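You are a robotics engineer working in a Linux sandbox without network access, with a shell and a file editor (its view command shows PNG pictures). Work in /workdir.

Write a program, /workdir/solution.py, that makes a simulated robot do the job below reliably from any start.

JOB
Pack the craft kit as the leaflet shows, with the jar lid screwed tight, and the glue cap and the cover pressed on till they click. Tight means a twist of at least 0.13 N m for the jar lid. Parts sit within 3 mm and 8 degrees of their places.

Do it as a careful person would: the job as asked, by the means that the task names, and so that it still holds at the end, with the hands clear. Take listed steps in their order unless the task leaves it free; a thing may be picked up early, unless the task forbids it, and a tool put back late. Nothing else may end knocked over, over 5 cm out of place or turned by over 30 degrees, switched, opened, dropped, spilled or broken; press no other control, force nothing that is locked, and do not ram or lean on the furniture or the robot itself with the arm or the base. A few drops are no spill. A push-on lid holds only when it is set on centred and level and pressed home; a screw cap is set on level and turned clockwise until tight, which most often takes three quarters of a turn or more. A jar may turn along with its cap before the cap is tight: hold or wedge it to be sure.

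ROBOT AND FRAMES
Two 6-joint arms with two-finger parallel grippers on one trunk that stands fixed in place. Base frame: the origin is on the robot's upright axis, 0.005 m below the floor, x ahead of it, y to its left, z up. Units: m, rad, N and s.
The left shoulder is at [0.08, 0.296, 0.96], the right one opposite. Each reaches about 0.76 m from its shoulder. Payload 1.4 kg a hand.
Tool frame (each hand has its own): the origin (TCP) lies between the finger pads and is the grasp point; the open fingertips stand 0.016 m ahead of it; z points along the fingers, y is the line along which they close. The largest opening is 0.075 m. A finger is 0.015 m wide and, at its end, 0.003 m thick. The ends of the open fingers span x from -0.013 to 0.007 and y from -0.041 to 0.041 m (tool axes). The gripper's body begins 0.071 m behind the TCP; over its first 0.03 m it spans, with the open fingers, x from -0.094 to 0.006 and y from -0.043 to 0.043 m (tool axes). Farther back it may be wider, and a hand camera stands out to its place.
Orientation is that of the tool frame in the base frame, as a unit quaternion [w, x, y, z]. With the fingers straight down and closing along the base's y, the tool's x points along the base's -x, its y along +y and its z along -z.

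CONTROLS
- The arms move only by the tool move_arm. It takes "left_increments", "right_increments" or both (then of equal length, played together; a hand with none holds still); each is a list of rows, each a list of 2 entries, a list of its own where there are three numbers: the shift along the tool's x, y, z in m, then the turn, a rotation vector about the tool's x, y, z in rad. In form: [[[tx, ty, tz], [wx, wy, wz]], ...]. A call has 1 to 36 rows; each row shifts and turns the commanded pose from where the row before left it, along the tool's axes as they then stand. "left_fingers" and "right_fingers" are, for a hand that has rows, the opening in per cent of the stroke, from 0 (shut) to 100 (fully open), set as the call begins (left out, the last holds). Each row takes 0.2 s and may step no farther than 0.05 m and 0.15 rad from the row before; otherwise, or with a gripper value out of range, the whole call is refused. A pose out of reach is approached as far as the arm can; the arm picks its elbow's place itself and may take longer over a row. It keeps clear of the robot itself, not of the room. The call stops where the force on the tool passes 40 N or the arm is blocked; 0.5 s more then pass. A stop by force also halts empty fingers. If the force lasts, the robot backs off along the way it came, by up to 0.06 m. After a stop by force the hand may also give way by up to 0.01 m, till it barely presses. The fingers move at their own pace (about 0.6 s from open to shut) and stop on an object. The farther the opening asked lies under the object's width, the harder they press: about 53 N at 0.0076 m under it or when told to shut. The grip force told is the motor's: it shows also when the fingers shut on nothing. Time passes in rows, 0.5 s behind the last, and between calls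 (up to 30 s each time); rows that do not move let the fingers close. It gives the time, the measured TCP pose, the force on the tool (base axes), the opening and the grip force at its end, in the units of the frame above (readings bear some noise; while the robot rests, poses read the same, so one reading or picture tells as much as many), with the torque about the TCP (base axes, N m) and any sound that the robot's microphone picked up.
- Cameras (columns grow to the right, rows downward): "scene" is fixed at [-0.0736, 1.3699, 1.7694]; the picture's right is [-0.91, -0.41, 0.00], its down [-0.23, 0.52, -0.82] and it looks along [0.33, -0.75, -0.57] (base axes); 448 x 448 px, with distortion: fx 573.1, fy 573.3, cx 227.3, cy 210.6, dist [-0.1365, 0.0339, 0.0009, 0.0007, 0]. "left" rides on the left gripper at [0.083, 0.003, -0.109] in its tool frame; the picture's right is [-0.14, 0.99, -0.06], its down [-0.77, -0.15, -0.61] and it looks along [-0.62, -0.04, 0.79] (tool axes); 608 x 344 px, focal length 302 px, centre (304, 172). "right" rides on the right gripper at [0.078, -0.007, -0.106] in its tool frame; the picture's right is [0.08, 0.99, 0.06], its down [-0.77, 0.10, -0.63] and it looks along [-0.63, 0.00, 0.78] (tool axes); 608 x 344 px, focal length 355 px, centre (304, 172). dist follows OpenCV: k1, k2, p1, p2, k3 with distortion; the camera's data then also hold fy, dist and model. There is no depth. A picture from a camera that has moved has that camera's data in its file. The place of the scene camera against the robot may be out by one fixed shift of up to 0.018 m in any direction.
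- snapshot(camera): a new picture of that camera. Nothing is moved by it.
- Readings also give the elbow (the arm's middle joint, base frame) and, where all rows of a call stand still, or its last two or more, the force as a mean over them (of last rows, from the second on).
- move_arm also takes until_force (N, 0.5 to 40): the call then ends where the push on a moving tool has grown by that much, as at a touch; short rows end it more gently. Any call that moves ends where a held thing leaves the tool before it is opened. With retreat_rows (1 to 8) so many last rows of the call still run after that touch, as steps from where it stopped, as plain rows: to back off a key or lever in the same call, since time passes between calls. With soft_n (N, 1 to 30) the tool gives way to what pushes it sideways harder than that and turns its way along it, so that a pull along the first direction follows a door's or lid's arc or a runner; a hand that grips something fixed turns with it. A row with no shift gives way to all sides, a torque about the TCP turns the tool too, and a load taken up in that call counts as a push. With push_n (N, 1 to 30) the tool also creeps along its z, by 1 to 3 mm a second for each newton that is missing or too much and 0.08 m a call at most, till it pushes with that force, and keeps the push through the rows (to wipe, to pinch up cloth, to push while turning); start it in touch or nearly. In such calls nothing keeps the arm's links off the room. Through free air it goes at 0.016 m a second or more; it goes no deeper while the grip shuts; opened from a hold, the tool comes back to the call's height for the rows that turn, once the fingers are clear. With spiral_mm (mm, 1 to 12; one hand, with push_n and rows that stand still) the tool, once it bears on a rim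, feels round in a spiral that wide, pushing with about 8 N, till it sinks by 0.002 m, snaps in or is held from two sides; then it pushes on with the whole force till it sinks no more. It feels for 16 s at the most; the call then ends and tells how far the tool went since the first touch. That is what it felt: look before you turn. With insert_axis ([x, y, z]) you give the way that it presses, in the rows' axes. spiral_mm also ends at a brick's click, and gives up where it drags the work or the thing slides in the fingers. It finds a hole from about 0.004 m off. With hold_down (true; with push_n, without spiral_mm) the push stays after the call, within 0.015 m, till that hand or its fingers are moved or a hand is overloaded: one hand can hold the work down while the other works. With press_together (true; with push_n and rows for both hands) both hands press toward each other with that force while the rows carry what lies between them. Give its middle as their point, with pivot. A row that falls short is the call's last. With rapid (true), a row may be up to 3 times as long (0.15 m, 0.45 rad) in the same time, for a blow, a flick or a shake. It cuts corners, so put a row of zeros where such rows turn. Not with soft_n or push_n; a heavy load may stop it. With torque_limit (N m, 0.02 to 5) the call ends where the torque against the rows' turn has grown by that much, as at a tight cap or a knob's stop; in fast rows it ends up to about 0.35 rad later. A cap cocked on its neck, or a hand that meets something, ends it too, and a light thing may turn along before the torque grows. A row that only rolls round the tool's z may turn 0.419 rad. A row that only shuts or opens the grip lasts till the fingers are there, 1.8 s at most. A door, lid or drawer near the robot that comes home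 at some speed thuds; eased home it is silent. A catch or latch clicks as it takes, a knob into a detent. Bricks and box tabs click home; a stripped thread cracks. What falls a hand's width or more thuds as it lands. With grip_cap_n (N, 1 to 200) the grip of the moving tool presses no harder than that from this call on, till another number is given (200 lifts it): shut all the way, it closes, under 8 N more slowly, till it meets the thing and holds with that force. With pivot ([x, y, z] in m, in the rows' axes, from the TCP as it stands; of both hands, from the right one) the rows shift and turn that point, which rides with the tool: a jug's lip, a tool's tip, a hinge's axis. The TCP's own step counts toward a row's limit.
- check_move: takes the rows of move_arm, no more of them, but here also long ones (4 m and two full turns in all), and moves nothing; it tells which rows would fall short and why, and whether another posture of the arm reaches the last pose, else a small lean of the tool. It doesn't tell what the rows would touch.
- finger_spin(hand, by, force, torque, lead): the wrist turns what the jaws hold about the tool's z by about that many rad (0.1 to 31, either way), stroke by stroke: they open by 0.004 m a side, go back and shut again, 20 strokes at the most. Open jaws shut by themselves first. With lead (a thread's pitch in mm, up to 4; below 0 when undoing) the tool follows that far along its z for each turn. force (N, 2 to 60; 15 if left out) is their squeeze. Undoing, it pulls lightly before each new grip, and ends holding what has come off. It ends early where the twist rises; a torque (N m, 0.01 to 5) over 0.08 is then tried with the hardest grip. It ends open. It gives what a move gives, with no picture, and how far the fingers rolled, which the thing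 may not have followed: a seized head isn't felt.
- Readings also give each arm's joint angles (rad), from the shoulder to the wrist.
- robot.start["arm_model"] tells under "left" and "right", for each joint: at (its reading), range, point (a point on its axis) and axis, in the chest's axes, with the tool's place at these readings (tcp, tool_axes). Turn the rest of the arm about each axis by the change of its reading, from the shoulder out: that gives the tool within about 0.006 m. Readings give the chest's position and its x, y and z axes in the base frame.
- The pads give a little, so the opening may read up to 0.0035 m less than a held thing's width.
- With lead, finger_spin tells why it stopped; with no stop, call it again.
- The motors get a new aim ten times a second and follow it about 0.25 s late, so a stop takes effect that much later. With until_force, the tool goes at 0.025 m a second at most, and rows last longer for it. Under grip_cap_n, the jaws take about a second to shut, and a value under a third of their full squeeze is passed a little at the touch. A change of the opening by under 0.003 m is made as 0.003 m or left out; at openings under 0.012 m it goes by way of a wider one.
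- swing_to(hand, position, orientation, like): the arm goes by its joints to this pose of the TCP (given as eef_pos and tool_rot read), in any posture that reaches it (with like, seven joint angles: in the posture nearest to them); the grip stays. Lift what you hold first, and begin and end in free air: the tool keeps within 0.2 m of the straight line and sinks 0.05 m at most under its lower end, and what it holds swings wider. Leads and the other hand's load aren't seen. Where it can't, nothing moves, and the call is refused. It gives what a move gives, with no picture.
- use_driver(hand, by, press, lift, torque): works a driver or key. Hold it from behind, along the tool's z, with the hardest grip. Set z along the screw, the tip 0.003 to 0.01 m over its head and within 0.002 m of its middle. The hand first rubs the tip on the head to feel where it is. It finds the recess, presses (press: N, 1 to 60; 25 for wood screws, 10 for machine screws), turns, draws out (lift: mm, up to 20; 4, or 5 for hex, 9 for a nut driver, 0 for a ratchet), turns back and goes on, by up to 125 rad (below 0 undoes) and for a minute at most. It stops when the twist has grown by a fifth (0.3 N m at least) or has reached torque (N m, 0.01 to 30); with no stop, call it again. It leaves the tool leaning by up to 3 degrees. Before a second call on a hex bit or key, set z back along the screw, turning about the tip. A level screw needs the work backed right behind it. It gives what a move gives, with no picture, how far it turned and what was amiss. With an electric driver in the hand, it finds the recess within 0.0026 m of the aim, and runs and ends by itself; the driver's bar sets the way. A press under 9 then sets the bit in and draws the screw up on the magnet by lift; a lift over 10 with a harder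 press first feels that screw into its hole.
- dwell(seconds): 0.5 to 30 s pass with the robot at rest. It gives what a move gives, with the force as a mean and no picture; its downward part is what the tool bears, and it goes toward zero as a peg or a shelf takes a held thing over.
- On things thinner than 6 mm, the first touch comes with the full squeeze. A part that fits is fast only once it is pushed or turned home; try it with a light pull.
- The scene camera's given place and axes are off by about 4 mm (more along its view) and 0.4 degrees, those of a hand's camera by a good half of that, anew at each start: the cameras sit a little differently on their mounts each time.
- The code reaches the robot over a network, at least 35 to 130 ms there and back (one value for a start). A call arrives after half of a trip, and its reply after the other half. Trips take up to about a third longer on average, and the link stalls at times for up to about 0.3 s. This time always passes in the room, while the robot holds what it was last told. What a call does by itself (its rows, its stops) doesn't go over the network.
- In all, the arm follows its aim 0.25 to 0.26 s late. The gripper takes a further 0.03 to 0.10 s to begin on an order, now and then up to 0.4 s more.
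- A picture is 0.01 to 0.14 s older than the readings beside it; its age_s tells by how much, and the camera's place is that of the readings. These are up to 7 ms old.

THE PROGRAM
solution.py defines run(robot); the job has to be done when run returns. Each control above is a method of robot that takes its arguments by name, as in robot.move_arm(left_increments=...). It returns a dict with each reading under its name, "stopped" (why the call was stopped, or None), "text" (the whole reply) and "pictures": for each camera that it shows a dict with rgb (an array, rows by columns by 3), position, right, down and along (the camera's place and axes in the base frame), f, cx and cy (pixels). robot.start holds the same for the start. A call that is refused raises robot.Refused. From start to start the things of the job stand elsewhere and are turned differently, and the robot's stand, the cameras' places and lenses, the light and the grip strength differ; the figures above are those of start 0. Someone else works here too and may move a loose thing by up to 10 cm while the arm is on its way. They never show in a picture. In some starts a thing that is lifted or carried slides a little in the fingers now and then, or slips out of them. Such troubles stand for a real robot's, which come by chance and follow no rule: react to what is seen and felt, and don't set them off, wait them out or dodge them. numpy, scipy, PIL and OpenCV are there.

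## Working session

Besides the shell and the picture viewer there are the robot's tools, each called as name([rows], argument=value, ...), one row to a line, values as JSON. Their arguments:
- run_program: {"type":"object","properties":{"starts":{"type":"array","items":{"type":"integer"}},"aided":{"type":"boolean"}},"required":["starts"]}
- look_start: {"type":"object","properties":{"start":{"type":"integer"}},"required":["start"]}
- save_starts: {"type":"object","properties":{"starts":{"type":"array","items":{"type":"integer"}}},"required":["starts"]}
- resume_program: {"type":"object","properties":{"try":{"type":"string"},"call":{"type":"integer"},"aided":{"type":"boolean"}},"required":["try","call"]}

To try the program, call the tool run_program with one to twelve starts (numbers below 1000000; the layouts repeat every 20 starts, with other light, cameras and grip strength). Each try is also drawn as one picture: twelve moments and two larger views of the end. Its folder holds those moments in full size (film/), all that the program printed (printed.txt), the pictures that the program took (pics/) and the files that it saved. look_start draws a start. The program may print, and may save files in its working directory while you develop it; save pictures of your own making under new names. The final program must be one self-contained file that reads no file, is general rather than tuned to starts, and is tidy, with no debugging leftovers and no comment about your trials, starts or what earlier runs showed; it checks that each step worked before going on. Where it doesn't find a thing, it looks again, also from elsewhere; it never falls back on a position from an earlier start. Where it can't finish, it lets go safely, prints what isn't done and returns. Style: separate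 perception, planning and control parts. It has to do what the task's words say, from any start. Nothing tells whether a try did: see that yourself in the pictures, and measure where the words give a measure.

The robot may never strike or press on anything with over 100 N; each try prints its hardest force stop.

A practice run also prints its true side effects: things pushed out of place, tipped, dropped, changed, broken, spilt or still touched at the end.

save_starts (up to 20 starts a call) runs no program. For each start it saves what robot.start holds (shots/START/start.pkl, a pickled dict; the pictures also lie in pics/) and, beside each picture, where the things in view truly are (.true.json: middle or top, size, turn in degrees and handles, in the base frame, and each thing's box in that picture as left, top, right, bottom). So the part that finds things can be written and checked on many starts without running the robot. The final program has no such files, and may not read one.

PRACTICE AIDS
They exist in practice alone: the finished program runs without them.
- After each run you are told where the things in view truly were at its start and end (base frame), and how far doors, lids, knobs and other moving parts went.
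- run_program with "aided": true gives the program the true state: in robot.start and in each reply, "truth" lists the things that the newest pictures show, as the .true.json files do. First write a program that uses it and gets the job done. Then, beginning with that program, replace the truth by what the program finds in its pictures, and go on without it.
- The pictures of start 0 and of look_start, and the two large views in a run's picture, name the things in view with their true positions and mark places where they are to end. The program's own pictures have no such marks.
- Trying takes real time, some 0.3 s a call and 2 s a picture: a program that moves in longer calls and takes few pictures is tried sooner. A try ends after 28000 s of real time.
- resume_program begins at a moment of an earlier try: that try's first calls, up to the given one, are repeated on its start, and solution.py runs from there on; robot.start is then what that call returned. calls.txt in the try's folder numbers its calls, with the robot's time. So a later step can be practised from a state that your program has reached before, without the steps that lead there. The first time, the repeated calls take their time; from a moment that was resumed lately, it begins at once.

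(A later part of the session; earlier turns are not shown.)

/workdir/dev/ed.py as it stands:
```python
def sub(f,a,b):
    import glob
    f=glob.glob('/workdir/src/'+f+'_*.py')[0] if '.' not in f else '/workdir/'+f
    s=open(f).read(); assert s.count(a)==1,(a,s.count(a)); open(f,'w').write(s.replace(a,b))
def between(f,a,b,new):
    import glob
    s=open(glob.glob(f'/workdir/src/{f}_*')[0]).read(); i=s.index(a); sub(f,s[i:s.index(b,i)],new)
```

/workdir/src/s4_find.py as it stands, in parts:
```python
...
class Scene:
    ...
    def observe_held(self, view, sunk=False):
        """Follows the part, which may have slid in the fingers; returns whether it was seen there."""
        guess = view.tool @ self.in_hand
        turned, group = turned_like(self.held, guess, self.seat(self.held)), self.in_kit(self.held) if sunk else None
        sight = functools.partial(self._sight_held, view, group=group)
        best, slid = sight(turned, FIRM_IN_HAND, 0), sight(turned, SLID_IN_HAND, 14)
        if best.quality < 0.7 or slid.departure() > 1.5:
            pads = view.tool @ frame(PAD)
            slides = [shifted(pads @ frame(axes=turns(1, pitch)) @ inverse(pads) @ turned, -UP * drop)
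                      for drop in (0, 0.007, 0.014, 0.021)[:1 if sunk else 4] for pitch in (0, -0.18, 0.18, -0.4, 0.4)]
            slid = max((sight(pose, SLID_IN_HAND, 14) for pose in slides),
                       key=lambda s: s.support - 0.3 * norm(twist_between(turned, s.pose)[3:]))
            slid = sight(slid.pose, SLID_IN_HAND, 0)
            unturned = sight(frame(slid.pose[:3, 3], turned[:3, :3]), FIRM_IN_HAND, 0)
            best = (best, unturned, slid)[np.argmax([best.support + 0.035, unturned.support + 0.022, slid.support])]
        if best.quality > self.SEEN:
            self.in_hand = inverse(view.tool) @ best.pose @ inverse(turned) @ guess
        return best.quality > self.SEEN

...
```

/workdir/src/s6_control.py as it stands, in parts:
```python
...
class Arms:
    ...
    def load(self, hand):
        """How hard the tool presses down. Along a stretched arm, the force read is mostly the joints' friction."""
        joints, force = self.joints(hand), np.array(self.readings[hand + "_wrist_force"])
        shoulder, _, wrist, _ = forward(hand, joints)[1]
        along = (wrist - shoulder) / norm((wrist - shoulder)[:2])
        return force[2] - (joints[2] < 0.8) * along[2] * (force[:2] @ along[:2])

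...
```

View /workdir/v/a.png

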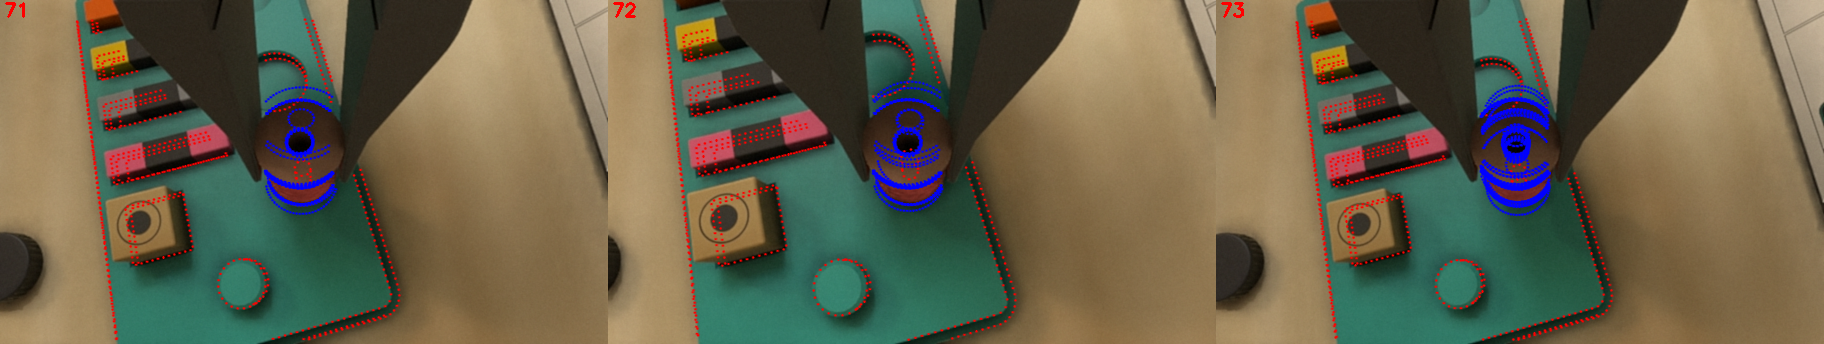

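```bash
cd /workdir/dev; cat ctx; cat data.py; cat t_sunk.py; cat hooks.py; grep -n "fit 72 " ../runs/042_start177/printed.txt | cut -c1-160
```

```text
#!/bin/bash
# ctx RUN_startN from,to [parts-regex to keep among fits]
sed -n "$2p" /workdir/runs/$1/log.txt | awk -v k="${3:-base}" '/^    fit/{if($0!~k)next; key=$2$3; if(key==last){n++; if(n>1)next}else n=0; last=key} / pic [0-9]+$/{next} /seated|dep /{next} 1' | sed -E 's/ +/ /g; s/stops so far: [0-9]+, the hardest at [0-9]+ N//; s/\{.until_force.: 22\}/uf/' | cut -c1-${W:-130}
# views of aided runs with the true poses of the parts (through the base fit)
from models import *
TN={STAMP:'stamp block',SPOOL:'yarn spool',ROLL:'sticker roll',BOTTLE:'glue bottle',JAR:'glitter jar',CAP:'bottle cap',LID:'jar lid',COVER:'kit cover',BASE:'kit base'}
N={p.name:p for p in PARTS+[BASE]}
def fits(d):
    F=[]; f=open(d+'/fits.pkl','rb')
    try:
        while 1: F.append(pickle.load(f))
    except EOFError: return F
def scene_of(st):
    sc=Scene(); C=sc.calibration
    C.state,C.covariance,C.mounts=st['state'].copy(),st['cov'].copy(),st['mounts']; sc.loose={N[n]:x for n,x in st['loose'].items()}; sc.seated={N[n]:x for n,x in st['seated'].items()}
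    sc.base_found=True; sc.fast={N[n] for n in st['fast']}; sc.held=N.get(st['held']); sc.in_hand=st['in_hand']; return sc
def raw(d,i): return pickle.load(open(f'{d}/v{i:03d}.pkl','rb'))
def get(d,i):
    s=raw(d,i); s['pic']['rgb']=cv2.imdecode(s['pic']['rgb'],1); v=View(s['pic'],s['st'],s['cam']); v.rgb=s['pic']['rgb']; v.id=i; v.truth=s['truth']
    sc=scene_of(s['state']); sc.calibration.place(v); return v,sc
def true_in_base(v,part,near):
    b=[t for t in v.truth if t['name']=='kit base']; ts=[t for t in v.truth if t['name']==TN.get(part,'chalk pastel')]
    if not b or not ts: return None,None
    b=b[0]; B=upright(*b['centre'][:2],(b['foot_top_z'][0]+b['centre'][2]-b['size'][2]/2)/2,np.radians(b['yaw']))
    P=[(inverse(B)@upright(*t['centre'][:2],(t['centre'][2]+sum(t['foot_top_z']))/3-t['size'][2]/2,np.radians(t['yaw'])),t) for t in ts]
    return min(P,key=lambda p:norm((p[0]-near)[:3,3]))
def rundirs(*pats): return [d for p in pats for d in sorted(glob.glob(f'/workdir/runs/{p}*'))]
import re,glob,numpy as np
rows=[]
for d in sorted(glob.glob('/workdir/runs/0[23]*_start*')):
    if int(d.split('/')[-1][:3])<24: continue
    try: L=open(d+'/log.txt').read().split('\n')
    except: continue
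    z=None;zg=None;h=None;name=None;F=None;q=None;qg=None;ch=None
    for l in L:
        m=re.search(r'#\d+ move \w n\d+ t[\d.]+ \[(.*?)\] F \[(.*?)\]',l)
        if m: z=float(m[1].split()[2]);F=float(m[2].split()[2])
        m=re.search(r'fit \d+ (.*?) q([\d.]+).*\[(.*?)\]',l)
        if m and m[1]!='base': name=m[1];q=float(m[2]);ch=m[3]
        m=re.search(r'gauge(S?) \[(.*?)\] TRUE \[(.*?)\] z\[(.*?)\] tilt(\d+)',l)
        if m:
            g=list(map(float,m[2].split()))
            if m[1]: rows.append((d[-12:],name,round(h-(zg-z),1),g[2],float(m[4].split()[0]),int(m[5]),F,qg,q,' '.join(ch.split())))
            else: h=g[2];zg=z;qg=q
import collections
by=collections.defaultdict(list)
for r in rows: by[r[1].split()[-1]].append(r)
for k,v in by.items():
    a=np.array([r[2:9] for r in v]); print(k,len(v),'kin',np.percentile(a[:,0],[0,5,50,95,100]).round(1),'vis',np.percentile(a[:,1],[0,5,50,95,100]).round(1),'true',np.percentile(a[:,2],[0,50,95,100]).round(1),'F',np.percentile(a[:,4],[5,50,95,100]).round(1),'dq',np.percentile(a[:,6]-a[:,5],[0,5,50]).round(2))
    med=np.median(a,0)
    for r in v:
        if r[4]>med[2]+2 or r[5]>3 or r[2]>med[0]+2.5: print('    ',*r)
# dev only: logs to log.txt, keeps views (views.pkl) and planner states (state_CALL.pkl)
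import pickle,time,traceback
np.set_printoptions(suppress=True,precision=1,linewidth=220)
_H=dict(n=0,pic=0,f=None,depth=0)
def LOG(*a):
    if _H['f'] is None: _H['f']=open('log.txt','w',buffering=1)
    print(*a,file=_H['f'])
def TW(a,b): return twist_between(a,b)*([1000]*3+[57.3]*3)
class _R:
    def __init__(s,r): s.r=r; s.start=r.start; s.Refused=r.Refused
    def __getattr__(s,name):
        def f(**kw):
            _H['n']+=1; r=getattr(s.r,name)(**kw)
            if name=='snapshot':
                _H['pic']+=1; _H['last']=r; LOG(f"  #{_H['n']} pic {_H['pic']}"); return r
            h=kw.get('hand') or ('left' if 'left_increments' in kw else 'right')
            ex=' | '.join(l for l in r['text'].split('\n') if not l.startswith(('time','left_','right_','chest','left joints allow','right joints allow','head')))
            o={k:v for k,v in kw.items() if not k.endswith(('increments','axis','fingers'))}
            LOG(f"  {'!' if ex else ''}#{_H['n']} {name[:4]} {h[0]} n{len(kw.get(h+'_increments',[]))} t{r.get('time')}",np.array(r[h+'_eef_pos'])*1000,'F',np.array(r[h+'_wrist_force']),'Mz',r[h+'_moment'][2],'o',r[h+'_opening'],o or '',ex)
            return r
        return f
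def _wrap(cls,name,after=None,before=None):
    g=getattr(cls,name)
    def f(s,*a,**k):
        if before: before(s,*a,**k)
        r=g(s,*a,**k)
        if after: after(s,r,*a,**k)
        return r
    setattr(cls,name,f)
def _look(s,v,h):
    v.id=_H['pic']; pic=dict(_H['last']['pictures'][h]); pic['rgb']=cv2.imencode('.png',pic['rgb'])[1]
    pickle.dump(dict(pic=pic,st={k:x for k,x in s.readings.items() if k not in('pictures','truth','text')},cam=h,truth=_H['last'].get('truth'),state=_state(_H['P'])),open(f'v{v.id:03d}.pkl','wb'))
_wrap(Arms,'look',_look)
def _f0(s,h,path,*a,**k): _H['f0']=(h,s.joints(h),path[-1].copy(),s.slack[h].copy(),_H['n'])
def _f1(s,r,h,*a,**k): pickle.dump((*_H['f0'],s.slack[h].copy(),s.joints(h),s.push,s.load(h),k.get('rest',1)),open('follow.pkl','ab'))
_wrap(Arms,'follow',_f1,_f0)
_SH={id(p.shape):p.name for p in PARTS+[BASE]}
def _fit(s,r,*a,**k):
    sh=s.shape.members[0][0] if isinstance(s.shape,Group) else s.shape
    if _H['depth'] or not s.count or id(sh) not in _SH: return
    LOG(f"    fit {s.view.id} {_SH[id(sh)]} q{s.quality:.2f} c{getattr(s,'colours',1):.2f} sh{s.share:.2f} n{s.count}",TW(s.guess,s.pose))
    pickle.dump((s.view.id,_SH[id(sh)],inverse(s.view.camera)@s.pose,s.size),open('fits.pkl','ab'))
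_wrap(Sighting,'__init__',_fit); _wrap(Fit,'__init__',lambda s,r,*a,**k:type(s) is Fit and _fit(s,r))
def _in(s,*a,**k): _H['depth']+=1
def _out(s,r,*a,**k):
    _H['depth']-=1
    if len(a)>1: LOG(' FIND',{p.name:(s.loose[p][:2,3]*1000).round().tolist() if p in s.loose else None for p in a[1]})
_wrap(Scene,'find_parts',_out,_in); _wrap(Scene,'find_base',_out,_in)
def _state(P):
    sc=P.scene; C=sc.calibration
    return dict(state=C.state.copy(),cov=C.covariance.copy(),mounts=C.mounts,loose={p.name:x for p,x in sc.loose.items()},seated={p.name:x for p,x in sc.seated.items()},held=sc.held and sc.held.name,in_hand=sc.in_hand,fast=[p.name for p in sc.fast],foot=P.space.footprints,working=P.working)
def _ex(s,m):
    pickle.dump(_state(s),open(f"state_{_H['n']}.pkl",'wb'))
    LOG(f"MOVE @{_H['n']} {m.part.name} {m.kind} {m.hand} lean{np.arccos(min(1,-m.grasp[2,2]))*57:.0f} w{m.hold and m.hold.width} cost{m.cost:.1f}",m.start[:2,3]*1000,m.goal[:2,3]*1000,f'cpu{time.process_time():.0f}')
_wrap(Packer,'execute',before=_ex)
_TN={STAMP:'stamp block',SPOOL:'yarn spool',ROLL:'sticker roll',BOTTLE:'glue bottle',JAR:'glitter jar',CAP:'bottle cap',LID:'jar lid',COVER:'kit cover',BASE:'kit base'}
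def TRUE(part):
    T=_H['last'].get('truth') or []; b=[t for t in T if t['name']=='kit base']; ts=[t for t in T if t['name']==_TN.get(part,'chalk pastel')]
    if not b or not ts: return ''
    b=b[0]; R=rot(UP*np.radians(b['yaw'])); k=b['size'][0]/0.24
    d,t=min(((((np.array(t['centre'])-b['centre'])@R*1000-part.seat*k)[:2],t) for t in ts),key=lambda x:norm(x[0]))
    return f"TRUE {d} z{(np.array(t['foot_top_z'])-b['foot_top_z'][0])*1000-part.seat[2]*k} tilt{t['tilt']} yaw{t['yaw']-b['yaw']}"
_wrap(Packer,'gauge',lambda s,r,m,**a:LOG(' gauge'+'S'*len(a),TW(r[2],r[1]),TRUE(m.part)))
_wrap(Packer,'execute',lambda s,r,m:m.kind in('seat','screw','press') and LOG(' DONE',m.part.name,TRUE(m.part),*([round(s.screwed,1),LID in s.scene.fast]*(m.kind=='screw'))))
_wrap(Scene,'observe_seated',lambda s,r,v,p,b:LOG(' seated' if r else ' DOUBT',p.name,r,TRUE(p)))
_wrap(Scene,'fingertips_over',lambda s,r,*a:LOG(f' gauge tips {r*1000:.1f}'))
_wrap(Fit,'departure',lambda s,r:LOG(f'    dep {r:.2f}'))
_si=Setback.__init__
def _sb(s,*a): LOG('SETBACK' if 'torque grew' not in a[0] else ' torque',*a); _si(s,*a)
Setback.__init__=_sb
def restore(P,st):
    N={p.name:p for p in PARTS}; C=P.calibration; sc=P.scene
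    C.state,C.covariance,C.mounts=st['state'].copy(),st['cov'].copy(),st['mounts']; sc.loose={N[n]:x for n,x in st['loose'].items()}; sc.seated={N[n]:(st['seated'][n] if isinstance(st['seated'],dict) else N[n].seat) for n in st['seated']}; sc.base_found=True
    sc.fast={N[n] for n in st.get('fast',['glue cap'])}; sc.held=N.get(st['held']); sc.in_hand=st['in_hand']; P.space.footprints=st['foot']; P.space.learn(); P.working=st['working']
def MAIN(P): P.pack()
def run(robot):
    _H.update(n=0,pic=0,f=None,depth=0); P=_H['P']=Packer(_R(robot))
    try: MAIN(P)
    except Exception: LOG('CRASH',traceback.format_exc()); print(traceback.format_exc()[-400:])
    LOG('END',[p.name for p in P.scene.undone()],f'cpu{time.process_time():.0f}')
```

```bash
cd /workdir/dev; grep "fit 72 " ../runs/042_start177/log.txt | cut -c1-160; sed -n 95,188p ../src/s2_track.py; cat t_held.py
```

```text
    fit 72 base q0.65 c1.00 sh0.50 n547 [ 0.4  0.  -0.2 -0.1  0.5 -0.1]
    fit 72 spool q0.55 c0.10 sh0.69 n109 [ 0.1 -0.2  0.5  0.  -0.   0. ]
    fit 72 spool q0.55 c0.10 sh0.68 n108 [ 0.1 -0.2  1.   0.4 -0.1  0. ]
    fit 72 spool q0.55 c0.10 sh0.68 n108 [ 0.1 -0.2  1.   0.4 -0.1  0. ]
    fit 72 spool q0.63 c0.01 sh0.70 n95 [ 0.5  3.3 -1.8  1.4 -0.2  0. ]
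    fit 72 spool q0.42 c0.10 sh0.68 n108 [-0.   1.2  2.2  5.8 -0.8  0. ]
    fit 72 spool q0.63 c0.01 sh0.66 n73 [-0.1 -1.4 -3.5 -9.5  1.2 -0. ]
    fit 72 spool q0.30 c0.00 sh0.67 n113 [ 1.7  9.1 -4.5  5.  -0.7  0. ]
    fit 72 spool q0.64 c0.01 sh0.69 n93 [ 0.   0.1 -0.1  0.1 -0.   0. ]
    fit 72 spool q0.18 c0.00 sh0.66 n105 [ 0.8 -0.4  0.4 -0.1  0.  -0. ]
        """From 0 to 1: how well the pixels match a colour of the palette, or with "not", fail to."""
        middle, spread = PALETTE[colour.removeprefix("not ")]
        match = 1 / (1 + (np.square((sample(self.tones, pixels) - middle) / spread).sum(-1) / 7) ** 3)
        return 1 - match if colour.startswith("not ") else match


def sample(image, pixels):
    """Bilinear samples at an array of pixels."""
    count = pixels.size // 2
    grid = np.zeros((count // 256 + 1, 256, 2), np.float32)
    grid.reshape(-1, 2)[:count] = pixels.reshape(-1, 2)
    values = cv2.remap(image, grid, None, cv2.INTER_LINEAR, borderMode=cv2.BORDER_REPLICATE)
    return values.reshape(-1, *image.shape[2:])[:count].reshape(pixels.shape[:-1] + image.shape[2:])


def doubled(normals):
    return np.stack([normals[..., 0] ** 2 - normals[..., 1] ** 2, 2 * normals[..., 0] * normals[..., 1]], -1)


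class Fit:
    """Fits a shape's edges to a picture, starting from a guess.

    leeway holds the standard deviations of the guess: three shifts and three turns along the given axes.
    """

    def __init__(self, view, shape, size, guess, leeway, hidden_by=(), search=0, spread=3, axes=np.eye(3)):
        self.view, self.shape, self.size, self.guess = view, shape, size, guess
        self.stiffness = np.kron(np.eye(2), axes) @ np.diag(1 / np.square(leeway)) @ np.kron(np.eye(2), axes.T)
        self.mask = view.mask_without(hidden_by)
        self.pose, self.quality, self.count, self.share = guess, 0.0, 0, 0.0
        self.covariance = np.linalg.inv(self.stiffness)
        for start in [guess] + (self._seeds(search) if search else []):
            self._refine(start, spread)

    @property
    def support(self):
        """The quality, marked down where it rests on few edges."""
        return self.quality * self.count / (self.count + 15)

    def departure(self):
        """By how many pixels the edges found lie off those of the guess."""
        rows = self._rows(self.pose, self._edges(self.pose)[0])[2]
        return np.sqrt(np.mean(np.square(rows @ twist_between(self.pose, self.guess))))

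    def _edges(self, pose):
        marks = self.shape.edges(apply(inverse(pose), self.view.camera[:3, 3]) / self.size)
        keep = self.view.within(self.view.pixels(apply(pose, marks[:, :3] * self.size)), self.mask)
        return marks[keep], keep.sum() / max(len(keep), 1)

    def _rows(self, pose, marks):
        """Pixels and normals of the edges, and how a twist of the shape moves them along the normals."""
        view, points = self.view, apply(pose, marks[:, :3] * self.size)
        pixels, normals = view.edge_pixels(points, marks[:, 3:6] @ pose[:3, :3].T)
        depth = (points - view.camera[:3, 3]) @ view.camera[:3, 2:3]
        push = np.c_[normals * view.focal, -(normals * (pixels - view.centre)).sum(1)] / depth @ view.camera[:3, :3].T
        return pixels, normals, np.c_[push, np.cross(points - pose[:3, 3], push)]

    def _seeds(self, search):
        """Poses near the guess at which the edges, slid over the picture, match best."""
        marks, found = self._edges(self.guess)[0], []
        if len(marks) < 12:
            return []
        marks = marks[::len(marks) // 200 + 1]
        steps = np.arange(-search, search + 1, 2.0)
        slides = np.stack(np.meshgrid(steps, steps), -1).reshape(-1, 2)
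        turn_step = 4 / max(np.abs(self._rows(self.guess, marks)[2][:, 5]).max(), 1e-6)
        turn_count = min(int(2 / np.sqrt(self.stiffness[5, 5]) / turn_step), 4)
        for k in range(-turn_count, turn_count + 1):
            pose = nudged(self.guess, np.r_[0, 0, 0, UP * k * turn_step])
            pixels, normals, rows = self._rows(pose, marks)
            score = np.einsum("spk,pk->s", sample(self.view.edge_field, pixels + slides[:, None]), doubled(normals))
            grid = score.reshape(len(steps), -1)
            solver = np.linalg.solve(rows.T @ rows + 4 * self.stiffness, rows.T)
            found += [(score[i], pose, solver @ (normals @ slides[i]))
                      for i in np.flatnonzero((grid == cv2.dilate(grid, np.ones((3, 3)))) & (grid > 0.6 * grid.max()))]
        return [nudged(pose, twist) for _, pose, twist in sorted(found, key=lambda f: -f[0])[:3]]

    def _refine(self, pose, spread):
        for spreads in ((spread, spread, 2, 2), (1.5, 1.2, 1, 1, 1)):
            marks, share = self._edges(pose)
            if len(marks) < 12:
                return
            for s in spreads:
                pixels, normals, rows = self._rows(pose, marks)
                offsets, weights = self.view.nearest_edges(pixels, normals, marks[:, 6:], s)
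                weighted = rows.T * weights / (s * s * (0.5 + len(marks) / 200))
                covariance = np.linalg.inv(weighted @ rows + self.stiffness)
                pull = weighted @ offsets + self.stiffness @ twist_between(pose, self.guess)
                pose = nudged(pose, covariance @ pull)
        if weights.sum() / (len(marks) + 15) > self.support:
            self.pose, self.quality, self.count, self.share = pose, weights.mean(), len(marks), share
            self.covariance = covariance


from data import *
import sys,re,time,multiprocessing as mp
np.set_printoptions(suppress=True,precision=1,linewidth=200)
def one(d):
    out=[];last=None;F={f[0]:f for f in fits(d) if f[1]=='base'}
    for l in open(d+'/log.txt'):
        m=re.search(r'fit (\d+) (.*?) q([\d.]+)',l)
        if m: last=int(m[1]) if m[2]!='base' else None
        m=re.search(r'gauge(S?) \[(.*?)\] TRUE \[(.*?)\] z\[(.*?)\] tilt(\d+)',l)
        if m and last in F:
            v,sc=get(d,last); p=sc.held
            before=sc.in_hand.copy(); t0=time.process_time(); ok=sc.observe_held(v,bool(m[1])); t0=time.process_time()-t0
            P=v.tool@sc.in_hand; B=v.camera@F[last][2]; T,t=true_in_base(v,p,inverse(B)@P)
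            if T is None: continue
            mid=UP*p.shape.height/2*sc.size
            out.append((d[-12:],last,p.name,m[1],int(m[5]),round(tilt_of(inverse(B)@P)*57.3,1),ok,(apply(inverse(B)@P,mid)-apply(T,mid))*1000,t0))
    return out
if __name__=='__main__':
    R=sum(mp.Pool(2).map(one,rundirs(*sys.argv[2:])),[]); pickle.dump(R,open(f'/tmp/held_{sys.argv[1]}.pkl','wb'))
    print(len(R),'cpu',np.mean([r[-1] for r in R]))
    for k in sorted({r[2].split()[-1] for r in R}):
        a=np.array([r[7] for r in R if r[2].endswith(k)]); print(k,len(a),'xy rms %.2f'%np.sqrt((a[:,:2]**2).sum(1).mean()),'z %.2f %.2f'%(a[:,2].mean(),a[:,2].std()))
    for r in R:
        if abs(r[4]-r[5])>3.5 or not r[6] or norm(r[7][:2])>2.5: print(*r[:-1])
```

```bash
cd /workdir/dev; cat models.py | head -20; time python t_held.py a 029 031 040 042 2>&1 | tail -40 | cut -c1-150
```

```text
# parametric shapes for bundle fitting (dev only)
import glob
for f_ in sorted(glob.glob('/workdir/src/s*.py')): exec(compile(open(f_).read(),f_,'exec'))
import pickle,glob
def base_shape_g(g):
    s=Shape((240,150,12.5),41,3.0).block((240,g['H'],g['rl']),0,g['zl']).block((g['dw'],g['dh'],g['rd']),g['zl'],g['zd'])
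    rim=g['zd']-g['ch']
    for i in range(4):
        at=(g['s0']+i*g['sp'],g['sy']); s.pocket((g['sw'],g['sl'],0),g['zf'],rim,at).loops((g['kw'],g['kl'],0),g['zf'],at=at)
    s.pocket((g['qw'],g['qw'],0),g['zf'],rim,(g['qx'],g['qy']))
    for k in 'jb': s.pocket(disc(g[k+'r']),g['zf'],rim,(g[k+'x'],g[k+'y']))
    for k in 'ph':
        at=(g[k+'x'],g[k+'y']); r=g[k+'r']; s.cone(r,g['zd'],r,g[k+'z'],at).loops(disc(r),g['zd'],g[k+'z'],at=at)
    return s
GB=dict(H=150,rl=12.5,zl=4.5,dw=226.4,dh=136.2,rd=6.5,zd=17,zf=10,s0=-92,sp=33,sy=-26,sw=16.6,sl=67.6,kw=12.2,kl=56.4,ch=1.2,qx=45,qy=-40,qw=31.6,jx=-22,jy=40,jr=18.8,bx=-85,by=40,br=13.8,px=40,py=41,pr=3.8,pz=40,hx=84,hy=-1,hr=11.3,hz=28.2)
def finger_shape(g,o):
    s=Shape(2,2,0,0,1,1.0)
    for sy in(-1,1):
        s.lines(*[(x,sy*(o*500+y),z) for x,y,z in[(g['ax'],0,-10),(g['bx'],0,g['tz']),(g['cx'],0,g['tz']),(g['cx'],g['dy'],g['tz']),(g['cx'],g['ey'],-12)]])
    return s
2088 cpu 0.13023621466858226
bottle 165 xy rms 0.83 z 0.35 0.40
cap 175 xy rms 1.10 z -0.37 0.87
chalk 720 xy rms 0.84 z -0.32 0.55
cover 125 xy rms 49.44 z 0.27 0.65
jar 170 xy rms 0.94 z 0.30 0.41
lid 170 xy rms 0.98 z 0.02 0.75
roll 172 xy rms 5.52 z 0.06 0.79
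spool 217 xy rms 5.24 z 0.18 0.60
stamp 174 xy rms 0.94 z -0.03 0.63
029_start121 56 yellow chalk S 1 0.2 True [-0.6 -2.4 -1.2]
029_start132 75 spool  1 1.9 True [-2.7  1.1 -2.5]
029_start146 82 spool  1 0.5 True [ 3.2 12.6  0.3]
029_start146 83 spool  0 0.1 True [ 2.9 12.7  0.3]
029_start146 84 spool S 6 5.8 True [68.3 -6.   1.5]
029_start146 85 spool  5 3.9 True [ 6.  20.8 -1.3]
029_start146 86 spool  1 1.0 True [ 3.8 14.5 -0.1]
031_start157 80 spool S 1 11.0 True [-3.8  1.3 -1.3]
031_start157 117 glue cap  5 0.3 True [-3.1  1.9 -2.2]
031_start160 136 glue cap  0 0.2 True [ 1.7  1.9 -1.8]
040_start161 44 orange chalk  1 0.7 True [ 0.7 -2.9 -4. ]
040_start161 45 orange chalk  2 0.6 True [ 0.2 -2.6 -3.8]
040_start161 46 orange chalk  2 0.4 True [ 0.5 -2.5 -3.4]
040_start168 95 sticker roll S 6 0.2 True [ 6.3 -1.5  5.3]
040_start168 98 sticker roll S 0 0.2 True [ 1.2 -5.8 -5.7]
040_start170 150 jar lid S 3 0.2 True [ 0.7 -2.7  2.5]
042_start171 159 cover  1 0.3 True [ 221.4 -322.5   -3. ]
042_start171 160 cover  1 0.3 True [ 221.4 -321.4   -3.2]
042_start175 94 sticker roll S 0 0.3 True [47.6 52.7 -3.8]
042_start177 72 spool S 1 12.0 True [-4.3  0.7 -1.6]
042_start177 73 spool  1 11.9 True [-4.4 -0.3 -2. ]
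042_start179 125 jar lid  4 0.3 True [-0.9 -1.6  1.6]
042_start181 96 stamp  1 0.1 True [2.9 0.1 1.8]
real	2m37.318s
user	4m38.119s
sys	0m9.285s
```

```bash
cd /workdir/dev; grep "fit 80 " ../runs/031_start157/log.txt | cut -c1-160; n=$(grep -n "fit 80 " ../runs/031_start157/log.txt | head -1 | cut -d: -f1); ./ctx 031_start157 "$((n-8)),$((n+60))" nothing | head -30; grep -n -A12 "^SPOOL" ../src/s1b_kit.py; python - <<'E'
import pickle,numpy as np
R=pickle.load(open('/tmp/held_a.pkl','rb'))
for r in R:
    if r[3]=='S' and (r[4]>3 or r[5]>3): print(*r[:-1])
E
```

```text
    fit 80 base q0.72 c1.00 sh0.43 n461 [ 0.6 -2.5  0.  -0.3  0.3 -0.1]
    fit 80 spool q0.65 c0.49 sh0.65 n103 [-0.2  0.1  0.9  0.8 -0.1 -0. ]
    fit 80 spool q0.64 c0.48 sh0.65 n103 [-0.2 -0.1  0.4  0.2 -0.  -0. ]
 gauge [ 0.2 0.2 26.1 0.3 0.2 -0. ] TRUE [-0.6 0. ] z[25.6 66.6] tilt1 yaw-4.0
 #229 move r n14 t339.6 [ 453.9 -178.4 797.1] F [1.6 0.9 3.5] Mz -0.01 o 0.0317 
 gaugeS [ 0.1 -0.1 1. 0.5 -0.2 -0. ] TRUE [ 0.4 -0.1] z[ 0.6 41.6] tilt1 yaw-4.0
 #231 move r n2 t341.8 [ 454.1 -178.3 797.5] F [0.4 0.3 1.1] Mz 0.01 o 0.0428 
 #232 move r n10 t344.4 [ 456.2 -170.9 833.8] F [ 0.5 0.2 -1.1] Mz 0.02 o 0.0428 
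 DONE spool TRUE [ 0.4 -0.1] z[ 0.6 40.6] tilt0 yaw-4.0
MOVE @233 sticker roll seat right lean0 w42 cost0.1 [384.2 29.7] [ 424.6 -217.4] cpu67
 #234 move r n10 t347.7 [376.5 21.6 801. ] F [-0.2 -0.9 1.2] Mz 0.01 o 0.0569 
 #236 move r n2 t349.2 [374.3 19.9 792.9] F [2. 2. 0.7] Mz 0.03 o 0.0569 
 #238 move r n9 t352.1 [372.4 21. 769.1] F [0. 0. 1.] Mz -0.01 o 0.0569 uf 
 #239 move r n3 t354.3 [373.2 21.6 767.5] F [ 0.3 -0.6 -0.2] Mz 0.0 o 0.0389 {'grip_cap_n': 25} 
 #241 move r n2 t355.8 [372.2 20.6 766.3] F [ 2.8 2. -1.3] Mz 0.02 o 0.0562 
 #242 move r n6 t357.6 [373. 23.3 774.9] F [ 2.9 2.3 -1.2] Mz 0.02 o 0.0562 uf 
 #243 move r n3 t358.9 [373.2 23.5 773.5] F [-1.6 -2.3 0.6] Mz 0.03 o 0.0562 uf 
 #244 move r n3 t360.1 [371.7 24.3 771.5] F [-3.2 -4.8 0.4] Mz 0.04 o 0.0562 uf 
 #245 move r n3 t362.2 [372. 24.7 770.4] F [4.3 4. 0.8] Mz -0.02 o 0.0389 {'grip_cap_n': 25} 
 #247 move r n8 t364.6 [370.4 23.5 793.7] F [ 0.3 0.3 -2.7] Mz 0.03 o 0.0389 
 #249 move r n21 t369.8 [ 415.3 -218.5 817.1] F [ 1. -0.3 1.5] Mz 0.02 o 0.0389 
 gauge [-4.4 -3.6 33.5 -0.5 -0.2 0. ] TRUE [ 2.8 -4.3] z[32.6 52.6] tilt0 yaw119.0
 #251 move r n7 t372.2 [ 419.6 -214.1 799. ] F [-2.8 -0.5 -0.1] Mz 0.01 o 0.0389 uf 
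 #252 move r n2 t373.2 [ 419.4 -215.7 797.9] F [-3.5 -0.2 0.9] Mz -0.04 o 0.0389 uf 
 gauge [-0.4 0.1 13.4 0.1 0.1 0. ] TRUE [0.3 0. ] z[13.6 33.6] tilt0 yaw119.0
57:SPOOL = Part("spool",
58-             Shape(disc(17), 42).cone(16.1, 4, 16.1, 38, contrast=REDDER).cone(17, 38, 17, 41.6)
59-             .loops(disc(17), 0.1, 41.8).loops(disc(16.1), 4.2, contrast=REDDER)
60-             .loops(disc(17), 37.9, contrast=LESS_RED).loops(disc(5), 41.6, contrast=DARKER),
61-             0, (40, 41, 17), [Hold(16, 34)],
62-             [("yarn", ring(16, 22, 0.8)), ("pale wood", ring(11, 42)), ("not black", ring(16, 22, 0.8))], entry=24)
63-ROLL = Part("sticker roll",
64-            Shape(disc(21), 20).cone(20.9, 0, 20.9, 19.9).loops(disc(20.9), 0.1, 19.9).pocket(disc(12.3), 1, 19.4),
65-            0, (84, -1, 17), [Hold(4.5, 42)],
66-            [("white", ring(16.5, 20)), ("shade", ring(4, 20))], entry=12)
67-BOTTLE = Part("glue bottle",
68-              Shape(disc(13), 60).cone(13.1, 0, 13.1, 39).cone(13.1, 39, 11, 43.6)
69-              .cone(5.6, 45, 5.6, 50).cone(5.6, 50, 2.1, 60).loops(disc(13.1), 1)
029_start122 54 orange chalk S 5 5.1 True [ 0.9309129  -0.60670661  0.44125601]
029_start122 96 stamp S 4 3.2 True [ 0.54119769 -0.56032365 -0.64107598]
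029_start146 52 grey chalk S 4 4.2 True [-0.06112949 -0.85654057 -0.28013915]
029_start146 80 spool S 17 17.0 True [-0.04748787 -1.98169135  0.65232023]
029_start146 84 spool S 6 5.8 True [68.29544588 -6.03004956  1.47444422]
031_start150 113 glue bottle S 7 7.0 True [ 0.04045929 -0.32365528  0.35764575]
031_start153 67 pink chalk S 6 5.3 True [ 0.93313129  0.49142024 -0.15668295]
031_start157 80 spool S 1 11.0 True [-3.76059605  1.34594614 -1.32908888]
031_start157 119 glue cap S 5 4.5 True [-1.12645874  0.3733861   0.2741436 ]
031_start158 133 glue cap S 5 4.7 True [ 0.62055042 -0.45496949 -0.77281562]
031_start159 79 spool S 24 23.0 True [-1.48888448 -0.56624174  0.96586566]
040_start161 85 grey chalk S 5 4.6 True [ 0.18945925 -0.90042868 -0.46375142]
040_start161 100 pink chalk S 19 20.0 True [ 0.06508862  0.56166944 -0.22705831]
040_start166 84 spool S 4 4.6 True [-1.09871696 -0.33712121  0.35450241]
040_start167 28 orange chalk S 6 7.1 True [0.32416417 0.38078462 0.0156148 ]
040_start168 95 sticker roll S 6 0.2 True [ 6.33998216 -1.54683869  5.31315464]
042_start173 43 yellow chalk S 5 4.4 True [-0.4808387  -0.32519346  0.60478186]
042_start177 72 spool S 1 12.0 True [-4.27524047  0.71644223 -1.62122294]
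042_start181 65 grey chalk S 4 4.4 True [0.35961212 0.00365617 0.0852859 ]
```

```bash
cd /workdir/dev; cat > e_.py <<'E'
from ed import *
sub('s4', """            best = (best, unturned, slid)[np.argmax([best.support + 0.035, unturned.support + 0.022, slid.support])]
""", """            merits = [best.support + 0.035, unturned.support + 0.022, slid.support]
            if slid.colours > 0.2 * best.colours:
                best = (best, unturned, slid)[np.argmax(merits)]
""")
E
python e_.py; python t_held.py b 029 031 040 042 >/dev/null 2>&1; python - <<'E'
import pickle,numpy as np
np.set_printoptions(suppress=True,precision=1)
A=pickle.load(open('/tmp/held_a.pkl','rb'));B=pickle.load(open('/tmp/held_b.pkl','rb'))
for a,b in zip(A,B):
    if abs(a[5]-b[5])>0.2 or np.abs(a[7]-b[7]).max()>0.2: print(*a[:-1],'->',*b[5:-1])
E
```

```text
031_start157 80 spool S 1 11.0 True [-3.8  1.3 -1.3] -> 0.6 True [0.1 0.3 0.7]
042_start177 72 spool S 1 12.0 True [-4.3  0.7 -1.6] -> 0.5 True [ 0.4 -0.3  1.3]
```

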